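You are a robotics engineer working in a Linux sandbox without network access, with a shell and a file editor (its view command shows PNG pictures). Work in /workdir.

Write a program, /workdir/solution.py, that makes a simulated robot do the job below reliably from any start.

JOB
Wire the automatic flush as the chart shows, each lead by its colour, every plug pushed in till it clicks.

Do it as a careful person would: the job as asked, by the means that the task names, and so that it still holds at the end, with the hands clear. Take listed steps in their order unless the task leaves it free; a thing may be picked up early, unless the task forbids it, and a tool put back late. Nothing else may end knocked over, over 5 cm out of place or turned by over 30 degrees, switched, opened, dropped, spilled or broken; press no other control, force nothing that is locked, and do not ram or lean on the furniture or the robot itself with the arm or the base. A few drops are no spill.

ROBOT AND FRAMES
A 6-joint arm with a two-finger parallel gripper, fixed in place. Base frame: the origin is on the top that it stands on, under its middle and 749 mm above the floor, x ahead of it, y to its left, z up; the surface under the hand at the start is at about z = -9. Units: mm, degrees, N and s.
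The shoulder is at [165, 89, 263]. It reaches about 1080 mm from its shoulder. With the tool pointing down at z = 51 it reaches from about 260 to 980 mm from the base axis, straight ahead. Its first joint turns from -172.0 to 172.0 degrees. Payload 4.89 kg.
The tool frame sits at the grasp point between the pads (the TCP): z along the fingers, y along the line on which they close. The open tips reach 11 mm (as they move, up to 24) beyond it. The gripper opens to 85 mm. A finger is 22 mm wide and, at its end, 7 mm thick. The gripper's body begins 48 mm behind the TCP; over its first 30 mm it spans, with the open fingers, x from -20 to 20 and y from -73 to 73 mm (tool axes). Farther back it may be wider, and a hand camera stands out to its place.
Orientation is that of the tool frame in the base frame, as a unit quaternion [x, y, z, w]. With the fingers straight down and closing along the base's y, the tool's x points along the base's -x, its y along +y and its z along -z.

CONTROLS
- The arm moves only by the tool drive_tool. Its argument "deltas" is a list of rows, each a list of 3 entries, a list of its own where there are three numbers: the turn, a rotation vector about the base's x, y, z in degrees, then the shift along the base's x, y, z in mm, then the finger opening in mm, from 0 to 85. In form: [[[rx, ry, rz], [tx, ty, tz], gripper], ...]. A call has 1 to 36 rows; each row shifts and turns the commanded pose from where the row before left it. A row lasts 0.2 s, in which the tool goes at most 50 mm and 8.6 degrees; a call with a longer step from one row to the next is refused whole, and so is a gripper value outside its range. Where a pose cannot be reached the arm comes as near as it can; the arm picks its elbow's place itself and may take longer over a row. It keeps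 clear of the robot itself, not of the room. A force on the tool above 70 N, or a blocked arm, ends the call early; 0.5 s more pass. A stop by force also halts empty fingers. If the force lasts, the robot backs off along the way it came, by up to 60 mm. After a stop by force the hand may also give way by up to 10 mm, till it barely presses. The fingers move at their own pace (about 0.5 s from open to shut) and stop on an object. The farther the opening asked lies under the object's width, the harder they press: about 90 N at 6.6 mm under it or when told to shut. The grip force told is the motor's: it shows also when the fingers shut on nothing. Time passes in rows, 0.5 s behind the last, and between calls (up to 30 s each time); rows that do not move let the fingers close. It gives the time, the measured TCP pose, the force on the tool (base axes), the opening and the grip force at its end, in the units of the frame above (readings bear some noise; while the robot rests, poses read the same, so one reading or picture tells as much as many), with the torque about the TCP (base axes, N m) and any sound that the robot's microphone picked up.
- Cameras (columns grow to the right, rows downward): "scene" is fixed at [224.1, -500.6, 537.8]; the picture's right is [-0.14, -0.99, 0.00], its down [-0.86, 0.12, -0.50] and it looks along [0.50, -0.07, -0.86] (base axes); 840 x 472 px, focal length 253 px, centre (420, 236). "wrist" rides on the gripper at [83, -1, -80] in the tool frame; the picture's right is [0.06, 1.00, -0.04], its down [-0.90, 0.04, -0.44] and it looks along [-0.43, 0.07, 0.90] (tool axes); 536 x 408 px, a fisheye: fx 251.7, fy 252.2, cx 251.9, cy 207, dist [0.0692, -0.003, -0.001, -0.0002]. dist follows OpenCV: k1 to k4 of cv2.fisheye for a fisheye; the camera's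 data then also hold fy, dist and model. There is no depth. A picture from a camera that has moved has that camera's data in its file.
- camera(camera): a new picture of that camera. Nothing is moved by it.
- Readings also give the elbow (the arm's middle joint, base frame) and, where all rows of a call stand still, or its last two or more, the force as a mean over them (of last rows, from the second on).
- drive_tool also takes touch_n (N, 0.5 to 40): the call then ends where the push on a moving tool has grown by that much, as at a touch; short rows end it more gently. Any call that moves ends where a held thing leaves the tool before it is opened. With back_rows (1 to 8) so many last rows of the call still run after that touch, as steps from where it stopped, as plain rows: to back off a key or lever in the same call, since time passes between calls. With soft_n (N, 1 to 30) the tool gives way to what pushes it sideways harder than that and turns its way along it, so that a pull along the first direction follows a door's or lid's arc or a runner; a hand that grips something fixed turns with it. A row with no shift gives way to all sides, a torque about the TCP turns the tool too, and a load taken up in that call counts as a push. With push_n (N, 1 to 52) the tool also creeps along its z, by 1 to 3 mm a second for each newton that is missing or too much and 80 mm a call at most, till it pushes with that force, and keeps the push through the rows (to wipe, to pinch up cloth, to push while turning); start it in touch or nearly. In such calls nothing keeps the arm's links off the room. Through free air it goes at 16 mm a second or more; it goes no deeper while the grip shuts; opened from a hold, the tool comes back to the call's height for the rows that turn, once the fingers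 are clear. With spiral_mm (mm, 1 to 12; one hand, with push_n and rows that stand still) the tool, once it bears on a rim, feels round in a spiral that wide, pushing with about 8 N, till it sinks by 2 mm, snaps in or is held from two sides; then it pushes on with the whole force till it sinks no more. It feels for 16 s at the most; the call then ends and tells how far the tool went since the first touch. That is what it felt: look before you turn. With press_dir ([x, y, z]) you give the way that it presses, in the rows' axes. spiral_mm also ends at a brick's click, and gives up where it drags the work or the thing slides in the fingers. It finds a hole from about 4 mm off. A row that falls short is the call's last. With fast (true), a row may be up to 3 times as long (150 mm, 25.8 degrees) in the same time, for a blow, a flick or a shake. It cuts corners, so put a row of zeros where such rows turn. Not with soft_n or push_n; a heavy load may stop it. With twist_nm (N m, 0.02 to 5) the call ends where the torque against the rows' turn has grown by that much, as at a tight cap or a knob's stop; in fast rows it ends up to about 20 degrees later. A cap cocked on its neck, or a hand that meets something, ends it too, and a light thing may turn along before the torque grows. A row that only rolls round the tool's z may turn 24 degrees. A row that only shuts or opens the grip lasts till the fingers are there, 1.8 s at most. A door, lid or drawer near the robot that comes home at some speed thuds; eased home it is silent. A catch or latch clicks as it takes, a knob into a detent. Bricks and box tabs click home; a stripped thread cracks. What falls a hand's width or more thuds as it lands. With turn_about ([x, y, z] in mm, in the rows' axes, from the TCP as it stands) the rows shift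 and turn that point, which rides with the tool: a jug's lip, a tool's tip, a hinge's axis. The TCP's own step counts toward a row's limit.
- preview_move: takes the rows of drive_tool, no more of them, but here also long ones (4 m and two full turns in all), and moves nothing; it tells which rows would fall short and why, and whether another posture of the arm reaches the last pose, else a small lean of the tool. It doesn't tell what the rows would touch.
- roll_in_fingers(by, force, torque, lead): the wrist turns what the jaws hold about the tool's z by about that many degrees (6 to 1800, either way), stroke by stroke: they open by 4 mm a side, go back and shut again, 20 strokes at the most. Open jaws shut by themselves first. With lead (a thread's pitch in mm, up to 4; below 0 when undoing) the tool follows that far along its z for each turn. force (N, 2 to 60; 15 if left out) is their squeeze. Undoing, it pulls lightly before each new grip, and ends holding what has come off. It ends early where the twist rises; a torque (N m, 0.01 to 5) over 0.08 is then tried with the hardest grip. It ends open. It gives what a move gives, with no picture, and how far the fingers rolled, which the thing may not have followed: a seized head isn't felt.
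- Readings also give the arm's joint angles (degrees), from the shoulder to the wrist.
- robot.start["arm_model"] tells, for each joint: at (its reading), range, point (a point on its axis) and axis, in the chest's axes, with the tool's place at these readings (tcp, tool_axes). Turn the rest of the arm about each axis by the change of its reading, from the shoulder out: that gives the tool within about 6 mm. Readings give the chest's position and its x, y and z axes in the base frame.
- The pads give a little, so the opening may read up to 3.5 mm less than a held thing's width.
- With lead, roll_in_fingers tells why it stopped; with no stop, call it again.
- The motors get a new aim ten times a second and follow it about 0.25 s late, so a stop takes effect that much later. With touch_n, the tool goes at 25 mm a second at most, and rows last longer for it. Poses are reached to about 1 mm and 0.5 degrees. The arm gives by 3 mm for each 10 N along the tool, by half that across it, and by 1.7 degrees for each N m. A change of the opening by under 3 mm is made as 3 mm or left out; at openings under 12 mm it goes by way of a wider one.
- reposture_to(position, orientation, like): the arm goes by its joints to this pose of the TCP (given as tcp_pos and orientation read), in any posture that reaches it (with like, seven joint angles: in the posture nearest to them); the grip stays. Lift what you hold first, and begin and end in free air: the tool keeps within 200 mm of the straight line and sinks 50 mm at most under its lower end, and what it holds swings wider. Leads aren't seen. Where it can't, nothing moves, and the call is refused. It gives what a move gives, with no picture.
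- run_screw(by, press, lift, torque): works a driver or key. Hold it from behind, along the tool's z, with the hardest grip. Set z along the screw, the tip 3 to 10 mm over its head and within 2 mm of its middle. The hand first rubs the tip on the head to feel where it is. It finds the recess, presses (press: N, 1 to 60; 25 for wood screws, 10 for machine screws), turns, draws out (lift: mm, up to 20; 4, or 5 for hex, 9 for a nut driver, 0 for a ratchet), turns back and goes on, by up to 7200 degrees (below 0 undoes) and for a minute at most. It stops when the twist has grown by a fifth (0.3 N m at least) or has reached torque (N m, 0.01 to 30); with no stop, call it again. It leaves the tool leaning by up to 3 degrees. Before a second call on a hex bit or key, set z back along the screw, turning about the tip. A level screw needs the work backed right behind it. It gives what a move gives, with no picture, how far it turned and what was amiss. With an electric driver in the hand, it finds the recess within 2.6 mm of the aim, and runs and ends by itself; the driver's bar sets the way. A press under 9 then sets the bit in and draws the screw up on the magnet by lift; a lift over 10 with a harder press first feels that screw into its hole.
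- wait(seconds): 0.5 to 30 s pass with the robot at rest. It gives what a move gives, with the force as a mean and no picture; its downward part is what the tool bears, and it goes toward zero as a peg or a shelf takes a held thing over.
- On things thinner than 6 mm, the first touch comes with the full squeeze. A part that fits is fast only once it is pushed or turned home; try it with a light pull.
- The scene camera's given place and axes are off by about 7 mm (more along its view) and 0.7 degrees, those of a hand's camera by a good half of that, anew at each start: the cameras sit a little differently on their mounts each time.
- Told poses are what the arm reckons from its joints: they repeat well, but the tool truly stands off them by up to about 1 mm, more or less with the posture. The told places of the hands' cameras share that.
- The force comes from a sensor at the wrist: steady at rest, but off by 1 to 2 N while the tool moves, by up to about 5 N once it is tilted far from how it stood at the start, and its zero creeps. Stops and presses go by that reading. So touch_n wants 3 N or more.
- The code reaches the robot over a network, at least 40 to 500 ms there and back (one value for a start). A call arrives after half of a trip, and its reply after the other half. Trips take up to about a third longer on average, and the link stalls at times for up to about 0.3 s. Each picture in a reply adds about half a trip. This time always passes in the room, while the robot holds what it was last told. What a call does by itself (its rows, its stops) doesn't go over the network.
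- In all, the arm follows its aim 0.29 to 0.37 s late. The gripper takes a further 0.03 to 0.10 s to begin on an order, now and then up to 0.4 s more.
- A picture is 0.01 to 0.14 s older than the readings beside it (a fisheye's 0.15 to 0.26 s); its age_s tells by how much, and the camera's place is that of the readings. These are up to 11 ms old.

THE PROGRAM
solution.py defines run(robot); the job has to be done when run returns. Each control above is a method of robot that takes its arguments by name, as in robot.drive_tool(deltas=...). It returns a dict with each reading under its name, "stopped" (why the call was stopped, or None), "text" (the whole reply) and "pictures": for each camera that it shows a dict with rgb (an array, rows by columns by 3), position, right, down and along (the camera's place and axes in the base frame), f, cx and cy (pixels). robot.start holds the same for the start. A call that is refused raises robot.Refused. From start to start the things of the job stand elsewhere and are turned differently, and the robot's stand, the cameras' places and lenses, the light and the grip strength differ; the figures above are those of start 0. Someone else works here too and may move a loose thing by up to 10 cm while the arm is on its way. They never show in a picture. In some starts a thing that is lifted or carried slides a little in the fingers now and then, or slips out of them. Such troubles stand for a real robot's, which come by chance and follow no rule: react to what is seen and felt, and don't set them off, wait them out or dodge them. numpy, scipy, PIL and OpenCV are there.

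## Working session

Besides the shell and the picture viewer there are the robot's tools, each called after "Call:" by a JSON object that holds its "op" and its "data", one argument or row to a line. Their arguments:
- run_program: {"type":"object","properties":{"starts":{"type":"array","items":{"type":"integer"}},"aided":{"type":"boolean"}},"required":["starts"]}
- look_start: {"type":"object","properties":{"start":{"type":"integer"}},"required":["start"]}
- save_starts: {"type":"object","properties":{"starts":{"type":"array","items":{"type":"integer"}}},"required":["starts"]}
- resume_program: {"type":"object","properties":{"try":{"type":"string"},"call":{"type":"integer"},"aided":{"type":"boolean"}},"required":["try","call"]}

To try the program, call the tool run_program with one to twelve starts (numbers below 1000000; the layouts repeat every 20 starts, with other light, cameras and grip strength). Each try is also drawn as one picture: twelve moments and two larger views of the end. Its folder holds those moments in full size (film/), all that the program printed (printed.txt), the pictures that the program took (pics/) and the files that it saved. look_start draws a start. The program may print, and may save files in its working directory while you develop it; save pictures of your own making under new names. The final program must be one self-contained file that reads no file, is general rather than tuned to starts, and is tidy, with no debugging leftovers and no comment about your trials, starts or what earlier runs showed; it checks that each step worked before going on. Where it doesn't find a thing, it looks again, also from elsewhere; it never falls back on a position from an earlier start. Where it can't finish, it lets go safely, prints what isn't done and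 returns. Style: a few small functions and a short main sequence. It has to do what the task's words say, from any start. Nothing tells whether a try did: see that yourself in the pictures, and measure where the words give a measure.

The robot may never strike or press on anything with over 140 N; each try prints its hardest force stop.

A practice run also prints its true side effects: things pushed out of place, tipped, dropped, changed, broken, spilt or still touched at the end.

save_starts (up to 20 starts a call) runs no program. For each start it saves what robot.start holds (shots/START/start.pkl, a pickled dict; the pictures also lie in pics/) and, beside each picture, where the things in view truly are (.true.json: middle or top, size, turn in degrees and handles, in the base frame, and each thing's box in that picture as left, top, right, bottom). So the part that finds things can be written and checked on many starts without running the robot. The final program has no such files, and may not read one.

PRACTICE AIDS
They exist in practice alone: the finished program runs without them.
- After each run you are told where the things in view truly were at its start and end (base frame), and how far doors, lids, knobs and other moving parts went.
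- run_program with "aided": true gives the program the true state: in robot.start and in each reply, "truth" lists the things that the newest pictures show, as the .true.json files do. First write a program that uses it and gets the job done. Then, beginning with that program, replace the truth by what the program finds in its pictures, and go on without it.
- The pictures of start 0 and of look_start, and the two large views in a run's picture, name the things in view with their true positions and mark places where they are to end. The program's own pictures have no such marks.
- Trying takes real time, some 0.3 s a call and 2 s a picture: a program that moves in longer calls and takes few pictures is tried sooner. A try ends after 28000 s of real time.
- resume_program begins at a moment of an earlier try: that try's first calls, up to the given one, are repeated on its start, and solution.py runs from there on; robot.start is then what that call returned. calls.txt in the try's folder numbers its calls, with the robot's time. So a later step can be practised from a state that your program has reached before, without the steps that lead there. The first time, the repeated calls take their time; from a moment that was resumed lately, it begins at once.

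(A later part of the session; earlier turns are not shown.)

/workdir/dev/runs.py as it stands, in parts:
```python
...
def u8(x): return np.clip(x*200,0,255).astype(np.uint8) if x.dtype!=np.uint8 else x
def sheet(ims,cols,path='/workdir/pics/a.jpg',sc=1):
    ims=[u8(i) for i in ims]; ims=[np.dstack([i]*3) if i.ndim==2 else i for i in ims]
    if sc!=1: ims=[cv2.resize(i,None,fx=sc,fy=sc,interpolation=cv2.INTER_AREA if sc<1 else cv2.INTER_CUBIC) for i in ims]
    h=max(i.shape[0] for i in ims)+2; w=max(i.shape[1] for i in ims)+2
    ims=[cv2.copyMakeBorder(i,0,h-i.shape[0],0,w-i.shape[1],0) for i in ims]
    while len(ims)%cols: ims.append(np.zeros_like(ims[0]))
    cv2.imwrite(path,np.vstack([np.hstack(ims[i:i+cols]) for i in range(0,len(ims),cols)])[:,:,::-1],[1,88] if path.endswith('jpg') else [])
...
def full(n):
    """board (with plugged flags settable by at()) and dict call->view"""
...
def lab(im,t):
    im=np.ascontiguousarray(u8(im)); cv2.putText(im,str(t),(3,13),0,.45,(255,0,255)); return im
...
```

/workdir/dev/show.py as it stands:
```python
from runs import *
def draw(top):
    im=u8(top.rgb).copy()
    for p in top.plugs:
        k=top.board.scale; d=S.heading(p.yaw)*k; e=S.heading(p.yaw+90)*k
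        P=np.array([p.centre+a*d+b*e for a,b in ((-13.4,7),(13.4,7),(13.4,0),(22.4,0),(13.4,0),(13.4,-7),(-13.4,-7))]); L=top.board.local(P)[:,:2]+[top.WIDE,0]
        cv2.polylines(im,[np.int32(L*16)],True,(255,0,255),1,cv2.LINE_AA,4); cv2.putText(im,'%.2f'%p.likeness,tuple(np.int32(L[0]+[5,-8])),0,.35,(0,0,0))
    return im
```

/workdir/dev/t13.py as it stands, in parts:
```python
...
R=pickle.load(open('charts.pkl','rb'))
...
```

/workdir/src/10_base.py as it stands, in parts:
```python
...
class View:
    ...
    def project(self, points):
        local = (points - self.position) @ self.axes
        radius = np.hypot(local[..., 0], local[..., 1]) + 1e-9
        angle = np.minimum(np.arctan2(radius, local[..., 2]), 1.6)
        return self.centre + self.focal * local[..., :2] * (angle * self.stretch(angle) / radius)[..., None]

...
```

```bash
cd /workdir; python dev/sm.py -q 24; cat dev/sm.py dev/raw.sh dev/tv.py
```

```text
== 24_100
82 yellow -153 118 16 129 yellow 0 0 False 0 e 0 to 2 w13.3 x
130 green -182  94 -87 129 green 0 0 False 0 e 7 to 4 w13.6 x
282 blue -16 159 93 130 blue 0 0 False 40 e 40 to 6 w1.2 x
348  0:-4.0/1.16 1:-0.5/1.24 2:0.0/1.21 3:0.0/1.26 4:-0.5/1.26 5:-0.5/1.29 6:1.0/0.97 7:0.0/1.27 ## All eight plugs have clicked home.
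== 24_103
53 yellow 71 117 3 128 yellow 0 0 False 0 e 13 to 2 w13.6 x
186 red -77 226 -78 129 red 0 0 False 60 e 60 to 3 w2.9 x
233 red 63 331 -88 127 red 0 0 False 0 e 0 to 0 w13.1 x
280 blue 81 6 89 127 blue None to 5 x
286 blue 80 7 89 127 blue None to 5 x
292 green 36 7 -87 118 green 0 0 False 125 e 455 to 7 [296 take 16.3  9: touch a] x
305 blue 81 6 90 128 blue None to 5 x
311 green 37  7 -84 118 green 0 0 False 155 e 155 to 7 w3.2 [318 lay_down 3.2  1: touch a] [319 lay_down 3.2  2: touch a] x
329 green 38 7 -83 117 green 0 0 False 175 e 505 to 7 w3.2 [335 lay_down 3.2  2: touch a] x
350 blue 81 6 89 127 blue None to 5 x
356 green 38 7 -83 118 green 0 0 False 120 e 600 to 7 [360 take 17.6  7: touch a] x
369 blue 81 7 89 127 blue None to 5 x
375 green 38 8 -81 115 green 0 0 False 175 e 325 to 7 w3.2 [381 lay_down 3.2  2: touch a] x
393 blue 81 7 89 127 blue None to 5 x
399 blue 81 6 89 127 blue None to 5 x
408 green 37 8 -81 115 green 0 0 False 145 e 625 to 7 w3.2 [415 lay_down 3.2  1: touch a] x
427 blue 81 6 89 127 blue None to 5 x
433 green 39 9 -75 112 green 0 0 False 140 e 770 to 7 w3.2 [440 lay_down 3.2  1: touch a] x
455 blue 80 7 89 127 blue None to 5 x
464 blue 81 6 89 128 blue None to 5 x
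470 blue 80 7 89 127 blue None to 5 x
470  ## The wiring is not done: these plugs are not in: blue, green
== 24_106
56 green -84 59 -104 131 green 0 7 False 0 e 0 to 4 w14.0 x
132 green -9 130 -105 131 green 0 0 False 0 e 7 to 4 w14.0 x
181 red -69 161 -87 130 red 0 0 False 80 e 80 to 0 [185 take 16.8  9: touch a] w3.2 x
228 green -36 145 -74 124 green 0 0 False 0 e 0 to 4 w14.0 [236 lay_down 13.6  2: touch a] x
246 blue -11 178 100 129 blue 0 0 False 40 e 40 to 5 w2.8 x
322 green -4 275 -119 130 green 0 0 False 0 e 7 to 4 w14.0 x
418  0:-4.0/1.0 1:-0.5/1.26 2:-0.5/1.26 3:0.5/1.26 4:-1.0/1.27 5:-0.5/1.26 6:1.5/0.93 7:-0.5/1.26 ## All eight plugs have clicked home.
== 24_107
53 blue 204 22 53 126 blue 25 0 False 40 e 40 to 5 w1.9 x
99 green -2 62 -46 123 green 0 0 False 110 e 110 to 7 [103 take 17.3  9: touch a] w1.6 x
118 green -28 141 56 128 green 0 0 False 0 e 7 to 7 w13.6 x
346  0:-4.0/1.03 1:-0.5/1.16 2:-1.0/1.09 3:-0.5/1.28 4:-0.5/1.24 5:-0.5/1.26 6:2.5/0.87 7:-0.5/1.27 ## All eight plugs have clicked home.
== 24_109
56 blue 137 35 100 129 blue 25 -7 False 95 e 95 to 6 w1.9 [70 let_go 69.9  {'out of reach, approached as far as the] x
76 green 3 63 -102 118 green 12 -7 False 40 e 40 to 4 [80 take 16.7  8: touch a] w2.7 x
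95 yellow -66 101 77 130 yellow 0 0 False 40 e 40 to 1 w1.9 [104 lay_down 1.9  3: touch a] x
142 green -83 166 152 129 green 0 0 False 0 e 0 to 7 w14.0 x
244 blue 182 176 50 128 blue 0 0 False 90 e 90 to 5 w1.9 x
263 yellow -197 216 106 126 yellow 0 0 False 0 e 13 to 1 w14.0 [271 lay_down 14.0  {'out of reach, approached as far as the] x
311 yellow -247  298 149 130 yellow 25 0 False 0 e 0 to 2 [312 take 23.2  {'out of reach, approached as far as the] [313 take 23.2  {'out of reach, approached as far as the] [314 take 23.2  {'out of reach, approached as far as the] x
324 yellow -247 298 149 130 yellow 12 0 False 40 e 40 to 2 w2.7 x
 [341 look_from 23.5  {'out of reach, approached as far as the] [342 look_from 23.5  {'out of reach, approached as far as the] [343 look_from 23.5  {'out of reach, approached as far as the]345 yellow -184 365 171 129 yellow 25 0 False 0 e 0 to 2 [346 take 23.5  {'out of reach, approached as far as the] [347 take 23.5  {'out of reach, approached as far as the] [348 take 23.5  {'out of reach, approached as far as the] x
 [356 look_from 23.2  {'out of reach, approached as far as the] [357 look_from 23.2  {'out of reach, approached as far as the] [358 look_from 23.2  {'out of reach, approached as far as the]360 yellow -184 364 171 129 yellow 12 0 False 40 e 40 to 2 [361 take 17.3  {'out of reach, approached as far as the] [362 take 17.3  {'out of reach, approached as far as the] [363 take 17.3  {'out of reach, approached as far as the] x
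373 blue 204 154 39 130 blue 0 0 False 0 e 13 to 5 w14.3 x
 [448 look_from 23.5  {'out of reach, approached as far as the] [449 look_from 23.5  {'out of reach, approached as far as the] [450 look_from 23.5  {'out of reach, approached as far as the]452 yellow -184 365 171 129 yellow 25 0 False 0 e 0 to 2 [453 take 23.5  {'out of reach, approached as far as the] [454 take 23.5  {'out of reach, approached as far as the] [455 take 23.5  {'out of reach, approached as far as the] x
 [463 look_from 22.4  {'out of reach, approached as far as the] [464 look_from 22.4  {'out of reach, approached as far as the] [465 look_from 22.4  {'out of reach, approached as far as the]467 yellow -184 365 171 129 yellow 12 0 False 40 e 40 to 2 [468 take 16.5  {'out of reach, approached as far as the] [469 take 16.5  {'out of reach, approached as far as the] [470 take 16.5  {'out of reach, approached as far as the] x
 [478 look_from 23.2  {'out of reach, approached as far as the] [479 look_from 23.2  {'out of reach, approached as far as the] [480 look_from 23.2  {'out of reach, approached as far as the]482 yellow -184 364 171 129 yellow 12 0 False 65 e 65 to 2 [483 take 17.3  {'out of reach, approached as far as the] [484 take 17.3  {'out of reach, approached as far as the] [485 take 17.3  {'out of reach, approached as far as the] x
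 [493 look_from 22.7  {'out of reach, approached as far as the] [494 look_from 22.7  {'out of reach, approached as far as the] [495 look_from 22.7  {'out of reach, approached as far as the]497 yellow -184 365 171 129 yellow 0 0 False 90 e 90 to 2 w3.2 x
516 yellow -79 342 -162 130 yellow 12 0 False 0 e 0 to 2 w14.0 x
582  0:-4.0/1.1 1:-1.0/1.23 2:-1.0/1.23 3:-0.5/1.26 4:-0.5/1.26 5:-0.5/1.27 6:0.0/0.93 7:-0.5/1.13 ## All eight plugs have clicked home.
== 24_110
56 blue 60 56 93 130 blue 0 7 False 0 e 0 to 6 w13.7 x
215 yellow 135 178 -38 129 yellow 0 0 False 0 e 7 to 1 w13.7 x
234 yellow 157 218 -66 129 yellow 0 0 False 0 e 7 to 1 w13.7 x
280 red -96 245 -66 128 red 0 0 False 40 e 40 to 3 w1.9 x
299 red -116 161 -65 130 red 0 0 False 0 e 0 to 3 w13.7 x
392  0:-4.0/0.99 1:-1.5/1.19 2:-1.0/1.24 3:0.0/1.25 4:-0.5/1.27 5:0.0/1.3 6:1.0/0.84 7:-0.5/1.21 ## All eight plugs have clicked home.
== 24_111
53 blue 180 52 55 127 blue 25 0 False 0 e 0 to 5 w13.6 x
100 green -159  250 -134 127 green 0 0 False 0 e 0 to 7 w14.0 x
119 green -142 206 -123 127 green 0 0 True 0 e 0 to 7 w14.0 n-1.25 miss(22N -0.1,-0.4 33.3>14.8) w0.0 x
163 green 337  21 36 126 green 12 -14 False 0 e 13 to 7 w13.6 x
182 green 178 212 18 127 green 0 0 True 0 e 0 to 7 w13.6 n-8.25 x
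204 green 131 202 4 128 green 0 0 True 0 e 0 to 7 w13.6 n-7.5 x
226 green 84 168 -0 128 green 0 0 True 0 e 0 to 7 w13.6 n-7.0 x
248 blue 142 79 106 129 blue 0 0 True 0 e 0 to 6 w14.0 n-6.5 x
271 yellow 34 91 105 127 yellow 0 0 False 0 e 7 to 1 w14.0 x
290 red -5 196 -63 129 red 0 0 True 0 e 0 to 3 w13.6 n-4.5 x
312 blue 78 164 8 128 blue 0 0 True 0 e 0 to 6 w13.6 n-7.25 x
334 red -117 181 23 127 red 0 0 True 0 e 0 to 3 w13.6 n-8.0 x
356 yellow -5 140 114 130 yellow 0 0 False 0 e 7 to 2 w13.6 x
375 blue -12 189 28 128 blue 0 0 True 0 e 0 to 6 w14.0 n-7.75 x
397 green 102 206 4 126 green 0 0 False 0 e 0 to 7 w13.6 x
416 yellow 40 169 73 129 yellow 0 0 True 0 e 0 to 2 w14.0 n-7.75 x
438 green 146 175 18 127 green 0 0 True 0 e 0 to 7 w13.6 n-8.0 x
460 green 203 137 0 127 green 0 0 True 0 e 0 to 7 w14.0 n-8.0 x
482 green 268 118 -9 127 green 0 0 True 0 e 0 to 7 w14.0 n-7.5 x
504 green 233 131 -12 127 green 0 0 True 0 e 0 to 7 w13.6 n-7.25 x
526 yellow 66 107 54 127 yellow 0 0 True 0 e 0 to 2 w13.6 n-7.75 x
548 red 117 246 19 129 red 0 0 False 0 e 0 to 3 w14.0 x
567 blue 115 123 23 129 blue 0 0 True 0 e 0 to 6 w13.6 n-5.75 x
589 yellow -33 122 -14 128 yellow 0 0 True 0 e 0 to 2 w13.6 n-6.5 x
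611 green 202 164 12 127 green 0 0 True 0 e 0 to 7 w13.6 n-7.5 x
633 yellow -51 166 64 129 yellow 0 0 True 0 e 0 to 2 w13.6 n-8.0 x
649  ## The wiring is not done: these plugs are not in: red, yellow, yellow, red, blue, blue, green
== 24_113
56 blue 44 25 73 128 blue 12 0 False 95 e 95 to 6 w2.9 x
75 green -200  7 -90 122 green 25 -3 False 305 e 305 to 4 w2.0 x
122 yellow -55 205 73 130 yellow 0 0 False 0 e 7 to 1 w14.1 x
170 blue -56 93 9 131 blue 0 0 False 90 e 90 to 5 w3.3 [177 lay_down 3.3  2: touch a] [178 lay_down 3.3  2: touch a] x
216 blue -110 157 37 131 blue 0 0 False 0 e 0 to 6 [220 take 22.9  8: touch a] w13.6 x
294 green -90 240 69 130 green 0 0 False 0 e 0 to 7 w14.1 x
343 red -21 229 -67 119 red 0 0 False 40 e 40 to 3 w2.0 x
362 red -32 137 -65 131 red 0 0 False 40 e 40 to 3 w1.5 x
460  0:-4.0/1.11 1:-0.5/1.22 2:0.0/1.22 3:-0.5/1.27 4:-1.0/1.26 5:-0.5/1.29 6:1.0/0.98 7:0.0/1.28 ## All eight plugs have clicked home.
== 24_115
56 blue 149 36 86 129 blue 25 -3 False 70 e 70 to 6 w2.6 x
75 blue 125 17 67 128 blue 25 -7 False 45 e 45 to 6 [80 take 16.8  1: touch a] w3.3 x
178 blue 21 102 60 130 blue 0 0 False 0 e 7 to 6 w13.5 x
304 red -39 199 -77 130 red 0 0 False 0 e 13 to 0 w13.2 x
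323 red -57 152 -68 131 red 0 0 False 0 e 7 to 0 w12.9 x
342 red -81 149 -73 127 red 0 0 False 40 e 40 to 0 w3.3 [349 lay_down 3.3  3: touch a] [355 let_go 72.9  2: touch a] x
410  0:-4.0/1.05 1:-1.0/1.1 2:-0.5/1.1 3:-0.5/1.27 4:-0.5/1.22 5:-0.5/1.27 6:-0.5/1.02 7:-0.5/1.25 ## All eight plugs have clicked home.
== 24_119
65 green -1 40 -94 130 green 0 14 False 0 e 0 to 7 w13.3 x
84 blue 131 65 125 130 blue 0 0 False 0 e 0 to 6 w13.3 x
103 green 44 54  -58 130 green 25 0 False 0 e 0 to 4 w13.3 [112 lay_down 13.3  4: touch a] x
355  0:-4.0/1.05 1:-1.0/1.21 2:-1.0/1.22 3:-0.5/1.26 4:-0.5/1.28 5:-0.5/1.29 6:-1.5/0.93 7:0.0/1.16 ## All eight plugs have clicked home.
#!/usr/bin/env python
"""one line per round: sm.py 11_40 ... ; -q only shows rounds that are not plain successes"""
import sys,re,glob
q='-q' in sys.argv
names=[]
for a in sys.argv[1:]:
    if a=='-q': continue
    names+=[a] if '_' in a else [f"{a}_{d.split('start')[1]}" for d in sorted(glob.glob(f'/workdir/runs/{int(a):03d}_*'))]
for n in names:
    a,b=n.split('_',1); print('==',n); line='';k=0;odd=False;seat=[0,0,0]
    for l in open(f'/workdir/runs/{int(a):03d}_start{b}/log.txt'):
        l=l.strip(); f=[float(x) for x in re.findall(r'-?\d+\.?\d*',l)]
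        if not l.startswith('##'):
            if not l[:1].isdigit(): print(l); continue
            k=int(f[0]); who=l.split()[1]
            if 'take/grip' in who: line+=' w'+l.split(' w ')[1].split()[0]
            if ('stopped' in l or 'reach' in l or 'heard' in l) and 'push_home' not in who and 'feel' not in who:
                line+=f" [{k} {who.split('/')[-2]} {re.sub(r'.* w ','',l).replace('stopped in row','').replace('the force on the tool changed by as much','touch')[:46]}]"; odd=True
        elif l.startswith('## plug') or l.startswith('## near'): line+=(f'{k} ' if 'near' in l else ' ')+re.sub(r"\.\d*|array|[()\[\]',]",'',l[8:]).replace('  ',' ')
        elif l.startswith('## gap'): line+=f' {f[0]:.0f}:{f[1]}/{f[2]}'
        elif l.startswith('## nose'): seat=f[-3:]; line+=f" n{l.split()[2]}"
        elif l.startswith('## push'): line+=f" {'OK' if 'True' in l else 'miss'}({f[0]:.0f}N {f[1]-seat[0]:.1f},{f[3]-seat[2]:.1f} {f[2]:.1f}>{f[5]:.1f}{' p%d'%f[7] if len(f)>7 and f[7] else ''})"; odd|='False' in l or len(f)>7 and f[7]>2
        elif l.startswith('## RESULT'):
            if not q or odd or 'False' in l: print(line,'' if 'True' in l else 'x')
            line='';odd=False
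        elif not any(w in l for w in('seen [','Board(','mount','## [','table')): print(k,line,l[:200]); line=''
#!/bin/sh
# raw.sh 10_40 first last
d=$(printf "/workdir/runs/%03d_start%s" ${1%_*} ${1#*_})
awk -v a=$2 -v b=$3 '!/^##/{n=$1} n>=a&&n<=b' $d/log.txt | sed -E 's#wire/##; s#handle_plug/##; s/: the force on the tool changed.*much//; s/array//g' | cut -c1-170
from show import *
# tv.py run:call[r] ...   r = raw picture
ims=[];C={}
for a in sys.argv[1:]:
    n,k=a.split(':'); 
    if n not in C: C[n]=full(n)
    b,V=C[n]; raw=k.endswith('r'); k=int(k.rstrip('r')); k=max(x for x in V if x<=k); v=V[k]; setst(b,v)
    if raw: ims.append(lab(cv2.resize(v.rgb,None,fx=1.0,fy=1.0),f'{n}:{k}'))
    else:
        t=S.Tabletop(v,b); im=draw(t); px=lambda p: tuple(np.int32(b.local(p)[:2]+[560,0]))
        for p in t.plugs:
            for q,_,_ in t.follow_cord(p): cv2.circle(im,px(q),0,(255,255,255))
        ims.append(lab(im[:408,120:1000],f'{n}:{k}'))
sheet(ims,3 if all(a.endswith('r') for a in sys.argv[1:]) else 2)
```

```bash
cd /workdir; python dev/sm.py 24_103 | cut -c1-260
```

```text
== 24_103
53 yellow 71 117 3 128 yellow 0 0 False 0 e 13 to 2 w13.6 x
73 yellow 24 128 6 128 yellow 0 0 True 0 e 0 to 2 w13.1 n-2.0 OK(14N -0.2,-0.4 26.1>20.0) 
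102 yellow -143 221 72 128 yellow 0 0 True 0 e 0 to 1 w13.6 n-1.5 OK(19N -0.1,-0.2 26.8>20.6) 
129 green -122  85 -103 124 green 0 0 True 0 e 0 to 4 w13.1 n-1.25 OK(16N -0.7,0.5 27.3>21.4) 
157 blue 99 103 113 127 blue 0 0 True 0 e 0 to 6 w13.6 n-0.5 OK(13N -0.6,-0.6 29.9>22.0) 
186 red -77 226 -78 129 red 0 0 False 60 e 60 to 3 w2.9 x
205 red 59 239 -27 127 red 0 0 True 0 e 0 to 3 w13.1 n-1.25 OK(18N -0.4,-0.2 28.2>20.2) 
233 red 63 331 -88 127 red 0 0 False 0 e 0 to 0 w13.1 x
252 red 87 285 -88 126 red 0 0 True 0 e 0 to 0 w13.1 n-2.0 OK(17N -0.2,-0.3 29.6>20.5) 
280 blue 81 6 89 127 blue None to 5 x
286 blue 80 7 89 127 blue None to 5 x
292 green 36 7 -87 118 green 0 0 False 125 e 455 to 7 [296 take 16.3  9: touch a] x
305 blue 81 6 90 128 blue None to 5 x
311 green 37  7 -84 118 green 0 0 False 155 e 155 to 7 w3.2 [318 lay_down 3.2  1: touch a] [319 lay_down 3.2  2: touch a] x
329 green 38 7 -83 117 green 0 0 False 175 e 505 to 7 w3.2 [335 lay_down 3.2  2: touch a] x
350 blue 81 6 89 127 blue None to 5 x
356 green 38 7 -83 118 green 0 0 False 120 e 600 to 7 [360 take 17.6  7: touch a] x
369 blue 81 7 89 127 blue None to 5 x
375 green 38 8 -81 115 green 0 0 False 175 e 325 to 7 w3.2 [381 lay_down 3.2  2: touch a] x
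393 blue 81 7 89 127 blue None to 5 x
399 blue 81 6 89 127 blue None to 5 x
408 green 37 8 -81 115 green 0 0 False 145 e 625 to 7 w3.2 [415 lay_down 3.2  1: touch a] x
427 blue 81 6 89 127 blue None to 5 x
433 green 39 9 -75 112 green 0 0 False 140 e 770 to 7 w3.2 [440 lay_down 3.2  1: touch a] x
455 blue 80 7 89 127 blue None to 5 x
464 blue 81 6 89 128 blue None to 5 x
470 blue 80 7 89 127 blue None to 5 x
470  ## The wiring is not done: these plugs are not in: blue, green
```

```bash
cd /workdir/dev; python tv.py 24_103:50 24_103:126 24_103:154 24_103:183 24_103:277 24_103:326; python sm.py 24_111 | head -8 | cut -c1-250; ./raw.sh 24_111 72 163 | cut -c1-150
```

```text
== 24_111
53 blue 180 52 55 127 blue 25 0 False 0 e 0 to 5 w13.6 x
72 green -108  79 -92 127 green 0 0 True 0 e 0 to 4 w13.6 n-3.5 OK(9N 0.8,-0.8 31.8>22.6) 
100 green -159  250 -134 127 green 0 0 False 0 e 0 to 7 w14.0 x
119 green -142 206 -123 127 green 0 0 True 0 e 0 to 7 w14.0 n-1.25 miss(22N -0.1,-0.4 33.3>14.8) w0.0 x
163 green 337  21 36 126 green 12 -14 False 0 e 13 to 7 w13.6 x
182 green 178 212 18 127 green 0 0 True 0 e 0 to 7 w13.6 n-8.25 x
204 green 131 202 4 128 green 0 0 True 0 e 0 to 7 w13.6 n-7.5 x
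72 PIC 17 choose_grasp/close_up/look_from/look
## near ('green', ([-108.18,   79.45]), -92.45287767853793, 127)
## plug green ((0, 0), True, 0.0, 'e', 0.0) to 4
73 take/move 121.3 [643.6, -342.6, 137.7] q7 141.6 F [-0.1, -0.4, 0.6] T  g 0 w 23.2  
74 take/move 122.5 [643.1, -342.0, 88.6] q7 141.4 F [0.0, 0.4, 0.8] T  g 0 w 23.2  
75 take/move 125.2 [643.3, -342.3, 38.8] q7 141.1 F [-0.4, 0.3, 0.6] T  g 0 w 23.2  
76 take/move 127.7 [643.5, -342.4, 17.4] q7 141.6 F [-0.1, -0.2, 1.6] T  g 0 w 23.2  
77 take/grip/shift 128.8 [643.5, -342.4, 17.6] q7 141.6 F [0.11, -0.07, 1.42] T  g 20 w 13.6  
78 plug_in/carry/move 131.9 [643.6, -342.5, 79.7] q7 141.6 F [0.1, 0.0, 0.1] T  g 20 w 13.6  
79 plug_in/carry/move 133.9 [643.7, -311.6, 78.4] q7 143.6 F [-0.1, 0.0, 0.6] T  g 20 w 13.6  
80 plug_in/carry/move 140.2 [503.7, -308.2, 79.7] q7 41.4 F [0.0, -0.6, 1.0] T  g 20 w 14.0  
81 PIC 18 plug_in/look
## nose -3.5 depth 18.93260906826961 roll 0 seat [23.15 21.48 69.33]
82 plug_in/move 143.9 [502.2, -379.0, 79.6] q7 36.9 F [-0.2, -0.2, 0.8] T  g 20 w 14.0  
83 plug_in/insert/move 145.4 [502.9, -380.9, 60.8] q7 37.1 F [-0.8, -0.1, 0.4] T  g 20 w 13.6  
84 plug_in/insert/push_home/shift 147.2 [501.8, -387.7, 60.4] q7 36.8 F [-3.4, 0.9, 1.1] T [-91.3, -0.2, -0.0] g 20 w 14.0 stopped in row 6 a 
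85 plug_in/insert/push_home/nudge 148.7 [501.4, -389.3, 60.4] q7 36.1 F [-2.8, 3.5, -0.6] T [-90.8, -0.3, -0.0] g 20 w 13.6  
86 plug_in/insert/push_home/nudge 150.2 [501.0, -390.2, 60.0] q7 35.8 F [-2.1, 5.4, -0.5] T [-90.4, 0.0, -0.2] g 20 w 13.6  
87 plug_in/insert/push_home/nudge 151.7 [501.3, -392.3, 60.2] q7 36.2 F [-2.3, 9.6, 0.5] T [-91.0, -0.2, -0.0] g 20 w 13.6  
88 plug_in/insert/push_home/nudge 153.4 [501.0, -395.7, 60.3] q7 36.0 F [-2.7, 8.9, 0.2] T [-91.0, -0.2, -0.0] g 19 w 13.6  {'heard': 'snap'}
89 plug_in/insert/push_home/shift 154.3 [500.9, -396.9, 60.2] q7 35.7 F [-1.0, 9.2, 0.5] T [-90.8, -0.1, 0.1] g 20 w 13.6  
## push True force 9.3 touch [23.92 31.84 68.49] end [24.69 22.63 68.29] pitch 0
90 plug_in/insert/push_home/nudge 156.0 [501.0, -396.9, 60.2] q7 35.7 F [-4.5, 0.5, -1.2] T [-90.6, -0.1, -0.2] g 20 w 13.6  
91 let_go/grip/shift 157.5 [501.0, -396.9, 60.1] q7 35.7 F [-0.33, 0.63, 0.31] T  g 0 w 22.4  
92 let_go/shift 160.2 [502.2, -396.8, 111.3] q7 35.8 F [0.1, 0.3, 0.4] T  g 0 w 22.4  
93 let_go/grip/shift 161.5 [502.2, -396.8, 111.4] q7 35.8 F [0.07, 0.43, 0.34] T  g 0 w 70.8  
94 let_go/shift 169.4 [502.2, -396.6, 292.0] q7 35.8 F [-0.4, -1.2, 0.2] T  g 0 w 70.8  
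## RESULT green True 00001000 169.4
95 overview/look_from/move 170.7 [526.8, -300.5, 322.2] q7 40.5 F [-0.3, -0.4, -0.2] T  g 0 w 22.8  
96 overview/look_from/shift 171.6 [526.8, -300.6, 322.2] q7 40.4 F [-0.28, -0.46, -0.15] T  g 0 w 22.8  
97 PIC 19 overview/look_from/look
## seen [('red', 29.0, 262.0, -78, 1.22), ('red', -16.0, 197.0, -57, 1.2), ('yellow', -6.0, 145.0, 105, 1.21), ('yellow', 32.0, 95.0, 105, 1.21), ('gr
98 choose_grasp/close_up/look_from/move 175.2 [686.4, -226.9, 136.0] q7 59.2 F [-0.7, 0.5, 0.6] T  g 0 w 22.8  
99 choose_grasp/close_up/look_from/shift 176.1 [686.2, -227.2, 136.3] q7 59.1 F [-0.75, 0.27, 0.58] T  g 0 w 22.8  
100 PIC 20 choose_grasp/close_up/look_from/look
## near ('green', ([-159.8 ,  250.56]), -134.02719238554397, 127)
## plug green ((0, 0.0), False, 0.0, 'e', 0) to 7
101 take/move 185.1 [689.6, -170.3, 141.5] q7 -161.9 F [0.4, -0.4, 0.3] T  g 0 w 22.8  
102 take/move 186.2 [688.2, -172.1, 91.2] q7 -162.1 F [-0.4, 0.4, 0.7] T  g 0 w 22.8  
103 take/move 188.9 [688.2, -171.1, 41.1] q7 -162.6 F [-0.7, 0.9, 1.0] T  g 0 w 22.8  
104 take/move 191.4 [687.9, -171.2, 21.6] q7 -162.6 F [0.2, 0.6, 0.9] T  g 0 w 22.8  
105 take/grip/shift 192.5 [688.0, -171.3, 21.8] q7 -162.6 F [-0.17, 0.39, 1.16] T  g 20 w 14.0  
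106 lay_down/move 195.6 [687.9, -171.2, 80.9] q7 -162.6 F [-0.2, -0.3, 0.1] T  g 20 w 14.0  
107 lay_down/move 198.4 [670.7, -219.9, 80.5] q7 -167.2 F [-0.1, 0.6, 1.0] T  g 20 w 14.0  
108 lay_down/move 201.0 [670.2, -219.2, 33.4] q7 -167.1 F [-0.8, 0.3, 1.2] T  g 20 w 14.0  
109 lay_down/move 202.7 [670.7, -219.6, 22.4] q7 -167.1 F [-0.6, 0.1, 1.1] T  g 20 w 14.0  
110 let_go/grip/shift 203.8 [670.7, -219.6, 22.4] q7 -167.1 F [-0.7, -0.01, 1.36] T  g 0 w 22.8  
111 let_go/shift 206.5 [670.7, -219.7, 72.2] q7 -167.1 F [-0.9, 0.2, 0.4] T  g 0 w 22.8  
112 let_go/grip/shift 207.8 [670.7, -219.7, 72.0] q7 -167.1 F [-0.72, 0.36, 0.66] T  g 0 w 70.0  
113 let_go/shift 217.4 [670.5, -219.7, 291.7] q7 -167.1 F [-0.5, 0.5, 0.2] T  g 0 w 70.0  
## RESULT green False 00001000 217.4
114 overview/look_from/move 223.9 [525.4, -300.8, 321.1] q7 40.8 F [0.7, -0.2, 0.4] T  g 0 w 22.8  
115 overview/look_from/shift 224.8 [525.4, -300.6, 320.9] q7 40.7 F [0.65, 0.08, 0.35] T  g 0 w 22.8  
116 PIC 21 overview/look_from/look
## seen [('red', 29.0, 262.0, -78, 1.21), ('red', -15.0, 197.0, -58, 1.21), ('yellow', -6.0, 145.0, 105, 1.22), ('yellow', 33.0, 95.0, 105, 1.21), ('g
117 choose_grasp/close_up/look_from/move 228.3 [667.9, -270.8, 136.7] q7 55.1 F [0.0, 0.2, 1.1] T  g 0 w 22.8  
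118 choose_grasp/close_up/look_from/shift 229.2 [667.9, -270.9, 136.6] q7 55.1 F [-0.63, 0.49, 0.95] T  g 0 w 22.8  
119 PIC 22 choose_grasp/close_up/look_from/look
## near ('green', ([-142.17,  206.1 ]), -123.40868611481449, 127)
## plug green ((0, 0), True, 0.0, 'e', 0.0) to 7
120 take/move 237.9 [676.5, -220.5, 139.3] q7 -172.1 F [-0.5, 0.5, 1.2] T  g 0 w 22.8  
121 take/move 239.0 [676.9, -220.6, 88.1] q7 -172.2 F [-0.8, 0.5, 0.9] T  g 0 w 22.8  
122 take/move 241.8 [677.5, -220.8, 38.1] q7 -172.0 F [-1.1, 0.3, 0.6] T  g 0 w 22.8  
123 take/move 244.1 [677.7, -221.3, 18.6] q7 -172.0 F [-0.4, 0.2, 0.6] T  g 0 w 22.8  
124 take/grip/shift 245.4 [677.7, -221.3, 18.6] q7 -172.5 F [-0.64, 0.27, 0.69] T  g 20 w 14.0  
125 plug_in/carry/move 248.6 [677.8, -221.0, 80.0] q7 -172.0 F [-1.1, -0.2, 0.3] T  g 20 w 14.0  
126 plug_in/carry/move 269.7 [173.9, -301.9, 80.4] q7 -2.9 F [0.4, 0.2, 0.2] T  g 20 w 14.0  
127 PIC 23 plug_in/look
## nose -1.25 depth 19.93260906826961 roll 0 seat [352.38  21.58  70.57]
128 plug_in/move 273.4 [174.0, -374.8, 80.2] q7 -2.4 F [0.1, 0.2, 0.6] T  g 20 w 14.0  
129 plug_in/insert/move 274.9 [173.1, -375.6, 62.6] q7 -2.0 F [-0.3, 0.1, 0.8] T  g 20 w 14.0  
130 plug_in/insert/move 275.8 [173.3, -377.3, 62.8] q7 -2.6 F [-0.3, 0.0, 0.7] T  g 20 w 14.0  
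131 plug_in/insert/push_home/shift 277.3 [173.5, -381.8, 62.1] q7 -2.5 F [-0.6, 0.7, -0.3] T [-90.8, -0.0, 0.3] g 20 w 14.0 stopped in row 5 a 
132 plug_in/insert/push_home/nudge 278.8 [173.7, -381.9, 61.9] q7 -2.3 F [-0.3, 9.3, 3.1] T [-90.8, -0.4, 0.1] g 20 w 14.0  
133 plug_in/insert/push_home/nudge 280.3 [173.6, -382.0, 62.0] q7 -2.6 F [0.9, 13.6, 2.3] T [-90.5, -0.6, 0.1] g 20 w 14.0  
134 plug_in/insert/push_home/nudge 281.9 [174.1, -383.0, 60.7] q7 -2.0 F [0.7, 16.4, 0.4] T [-91.1, -0.3, -0.0] g 20 w 13.6  
135 plug_in/insert/push_home/nudge 283.4 [173.8, -385.0, 59.8] q7 -2.4 F [0.0, 17.8, 0.1] T [-90.6, -0.2, -0.0] g 21 w 13.6  
136 plug_in/insert/push_home/nudge 284.9 [173.9, -386.8, 59.1] q7 -2.4 F [0.0, 20.8, 0.3] T [-90.6, 0.0, -0.2] g 20 w 13.6  
137 plug_in/insert/push_home/nudge 286.4 [173.9, -389.4, 59.4] q7 -2.4 F [-0.1, 21.8, -0.9] T [-90.6, -0.1, -0.1] g 20 w 13.6  
138 plug_in/insert/push_home/nudge 287.9 [174.0, -392.1, 58.9] q7 -1.7 F [-0.5, 22.7, -1.6] T [-91.1, -0.1, -0.1] g 20 w 13.6  
139 plug_in/insert/push_home/nudge 289.4 [173.7, -395.0, 57.8] q7 -2.5 F [-0.7, 22.0, -2.2] T [-90.6, 0.4, 0.2] g 20 w 13.6  
140 plug_in/insert/push_home/nudge 290.9 [173.8, -397.4, 58.1] q7 -2.3 F [0.3, 21.8, -1.7] T [-90.6, 0.0, -0.2] g 20 w 13.6  
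141 plug_in/insert/push_home/nudge 292.4 [173.9, -400.4, 57.4] q7 -1.9 F [-0.7, 21.8, -1.7] T [-91.1, -0.2, 0.1] g 20 w 13.2  
## push False force 21.8 touch [352.27  33.34  70.19] end [351.62  14.75  65.49] pitch 0
142 plug_in/insert/push_home/nudge 293.9 [174.0, -400.8, 57.9] q7 -1.9 F [-0.8, 0.3, -0.3] T [-91.1, -0.2, 0.2] g 19 w 13.2  
143 plug_in/insert/let_go/grip/shift 295.0 [174.0, -400.8, 57.9] q7 -1.9 F [-0.69, -0.07, 0.18] T  g 0 w 22.4  
144 plug_in/insert/let_go/shift 297.7 [173.8, -400.4, 107.8] q7 -1.9 F [-0.2, -0.2, 0.3] T  g 0 w 22.4  
145 plug_in/insert/let_go/grip/shift 299.1 [173.8, -400.4, 107.7] q7 -1.9 F [-0.22, -0.46, 0.31] T  g 0 w 70.8  
146 plug_in/insert/let_go/shift 307.1 [173.8, -400.2, 291.9] q7 -1.9 F [-0.3, -0.1, -0.3] T  g 0 w 70.8  
147 plug_in/insert/press_from_behind/take/move 308.4 [173.2, -370.9, 180.5] q7 -2.3 F [0.1, -0.2, 0.6] T  g 0 w 16.8  
148 plug_in/insert/press_from_behind/take/move 309.5 [174.1, -370.2, 131.5] q7 -2.4 F [-0.2, 0.4, 0.3] T  g 0 w 16.8  
149 plug_in/insert/press_from_behind/take/move 312.2 [173.4, -370.5, 81.5] q7 -2.5 F [-0.3, -0.3, 0.9] T  g 0 w 16.8  
150 plug_in/insert/press_from_behind/take/move 314.8 [173.6, -371.1, 61.9] q7 -3.0 F [-1.1, 0.3, 0.8] T  g 0 w 16.8  
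151 plug_in/insert/press_from_behind/take/grip/shift 315.9 [173.6, -371.0, 61.8] q7 -3.0 F [-0.97, 0.02, 0.77] T  g 16 w 0.0  
152 plug_in/insert/shift 318.0 [173.3, -345.3, 61.8] q7 -3.2 F [-0.4, -0.5, 0.7] T  g 16 w 0.0  
153 plug_in/insert/shift 320.8 [173.8, -294.8, 79.3] q7 -3.9 F [-0.4, -0.3, -0.3] T  g 16 w 0.0  
154 let_go/grip/shift 321.9 [173.8, -294.8, 79.3] q7 -3.9 F [-0.41, -0.32, -0.2] T  g 0 w 22.8  
155 let_go/shift 324.6 [173.8, -294.8, 130.0] q7 -3.8 F [-0.2, 0.4, 0.3] T  g 0 w 22.8  
156 let_go/grip/shift 325.9 [173.8, -294.7, 129.9] q7 -3.8 F [0.06, 0.15, 0.42] T  g 0 w 70.0  
157 let_go/shift 333.1 [173.9, -294.4, 291.6] q7 -3.8 F [-0.5, 0.4, 0.7] T  g 0 w 70.4  
## RESULT green False 00001000 333.1
158 overview/look_from/move 335.4 [527.0, -299.8, 321.4] q7 40.8 F [-0.4, 0.3, -0.1] T  g 0 w 22.8  
159 overview/look_from/shift 336.3 [526.6, -300.1, 321.6] q7 40.7 F [-0.37, -0.04, 0.33] T  g 0 w 22.8  
160 PIC 24 overview/look_from/look
## seen [('red', -5.0, 198.0, -61, 1.22), ('red', 29.0, 262.0, -78, 1.2), ('yellow', -5.0, 145.0, 106, 1.22), ('yellow', 32.0, 95.0, 106, 1.15), ('gre
161 choose_grasp/close_up/look_from/move 340.5 [192.5, -370.3, 137.6] q7 0.6 F [-0.4, 0.1, 0.9] T  g 0 w 22.8  
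162 choose_grasp/close_up/look_from/shift 341.4 [192.8, -370.7, 137.7] q7 0.7 F [-0.46, 0.07, 0.96] T  g 0 w 22.8  
163 PIC 25 choose_grasp/close_up/look_from/look
## near ('green', ([337.3 ,  21.12]), 36.52450730854753, 126)
## plug green ((12, -14.0), False, 0.0, 'e', 13) to 7
```

View /workdir/pics/a.jpg

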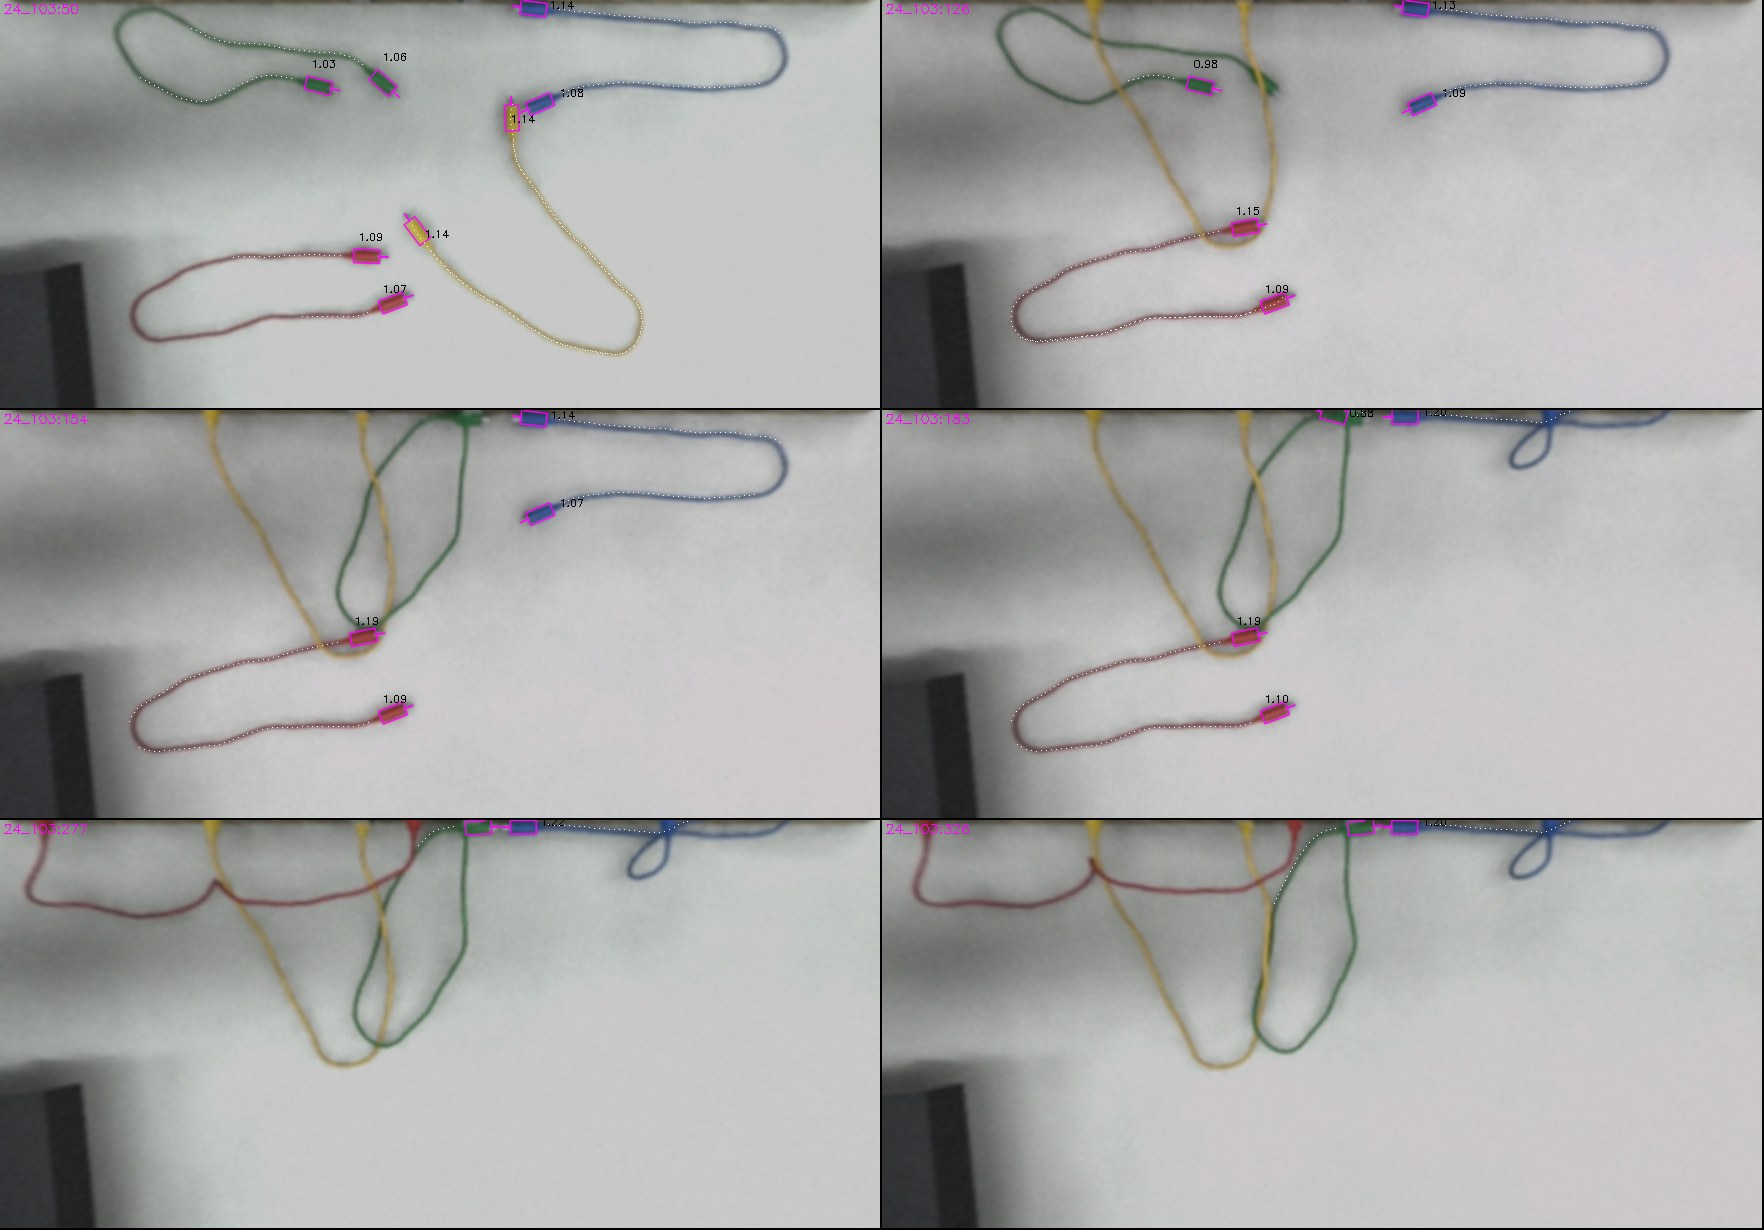

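```bash
cd /workdir/dev; grep -n "plug_in/look" ../runs/024_start111/log.txt | cut -d: -f2 | cut -d' ' -f1 | tr '\n' ' '; echo; for d in ../runs/02[34]_*; do echo -n "$(basename $d) g:"; grep "take/grip" $d/log.txt | head -1 | sed 's/.* g //' ; done | tr '\n' ';'; ./raw.sh 24_111 182 196 | cut -c1-150; cat > t15.py <<'EOF'
from runs import *
ims=[]
for a in sys.argv[1:]:
    n,k=a.split(':'); b,V=full(n); v=V[max(x for x in V if x<=int(k))]
    st=v.rec['state']; R=Rotation.from_quat(st['orientation']); p=np.array(st['tcp_pos'])
    im=u8(v.rgb); c=v.project(p+R.apply([-5,0,15])).astype(int)
    im=cv2.resize(im[c[1]-80:c[1]+80,c[0]-70:c[0]+70],None,fx=3,fy=3,interpolation=cv2.INTER_CUBIC)
    for x in(-21.5,):
        q=(v.project(p+R.apply([x,0,12.5]))-c+[70,80])*3+1; cv2.circle(im,tuple(np.int32(q)),2,(255,0,255),-1)
    ims.append(lab(im,a))
sheet(ims,4)
EOF
python t15.py 24_111:81 24_111:127 24_111:191 24_111:213 24_111:258 24_111:299 24_111:321 24_111:425
```

```text
81 127 190 212 234 257 298 320 342 383 424 446 468 490 512 534 575 597 619 641 
023_start61 g:88 w 13.2  ;023_start62 g:33 w 13.9  ;023_start64 g:90 w 1.6  ;023_start65 g:65 w 13.3  ;023_start68 g:77 w 14.8  ;023_start72 g:88 w 1.6  ;023_start74 g:40 w 14.0  ;023_start76 g:23 w 14.1  ;023_start77 g:77 w 13.1  ;023_start78 g:52 w 12.8  ;023_start79 g:024_start100 g:74 w 13.6  ;024_start103 g:40 w 13.6  ;024_start106 g:30 w 14.0  ;024_start107 g:70 w 1.9  ;024_start109 g:51 w 1.9  ;024_start110 g:84 w 13.7  ;024_start111 g:20 w 13.6  ;024_start113 g:60 w 2.9  ;024_start115 g:21 w 2.6  ;024_start119 g:40 w 13.3  ;182 PIC 27 choose_grasp/close_up/look_from/look
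## near ('green', ([178.51, 212.94]), 18.296526209586432, 127)
## plug green ((0, 0), True, 0.0, 'e', 0.0) to 7
183 take/move 397.1 [346.7, -196.3, 137.8] q7 15.3 F [-0.6, -0.1, 0.3] T  g 0 w 22.8  
184 take/move 398.2 [347.0, -195.2, 88.9] q7 15.2 F [-0.3, 0.5, 1.1] T  g 0 w 22.8  
185 take/move 400.9 [346.7, -196.2, 38.4] q7 15.9 F [0.2, 0.0, 0.4] T  g 0 w 22.8  
186 take/move 403.4 [346.9, -196.2, 18.7] q7 15.4 F [-0.2, 0.2, 0.5] T  g 0 w 22.8  
187 take/grip/shift 404.5 [346.9, -196.2, 18.6] q7 15.4 F [0.21, 0.09, 0.56] T  g 20 w 13.6  
188 plug_in/carry/move 407.7 [347.1, -196.1, 80.1] q7 15.4 F [-0.9, 0.7, 0.4] T  g 20 w 13.6  
189 plug_in/carry/move 416.5 [174.4, -303.9, 80.5] q7 -3.4 F [0.3, 0.5, 0.4] T  g 20 w 13.6  
190 PIC 28 plug_in/look
## nose -8.25 depth 19.93260906826961 roll 0 seat [352.38  21.58  70.57]
191 lay_down/move 417.6 [174.5, -303.7, 78.2] q7 -3.4 F [-0.4, 0.3, 0.1] T  g 20 w 13.6  
192 lay_down/move 428.7 [406.2, -204.9, 78.4] q7 40.7 F [-1.1, 0.0, -0.2] T  g 20 w 13.6  
193 lay_down/move 431.3 [405.8, -204.5, 30.8] q7 40.6 F [-0.8, 0.5, 0.7] T  g 20 w 13.6  
194 lay_down/move 433.0 [405.7, -204.2, 19.2] q7 40.6 F [-0.2, 0.6, 0.4] T  g 20 w 13.6  
195 let_go/grip/shift 434.1 [405.7, -204.2, 19.1] q7 40.6 F [-0.17, 0.55, 0.86] T  g 0 w 22.4  
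196 let_go/shift 436.9 [406.2, -204.5, 69.2] q7 40.6 F [0.0, 0.4, -0.1] T  g 0 w 22.4  
```

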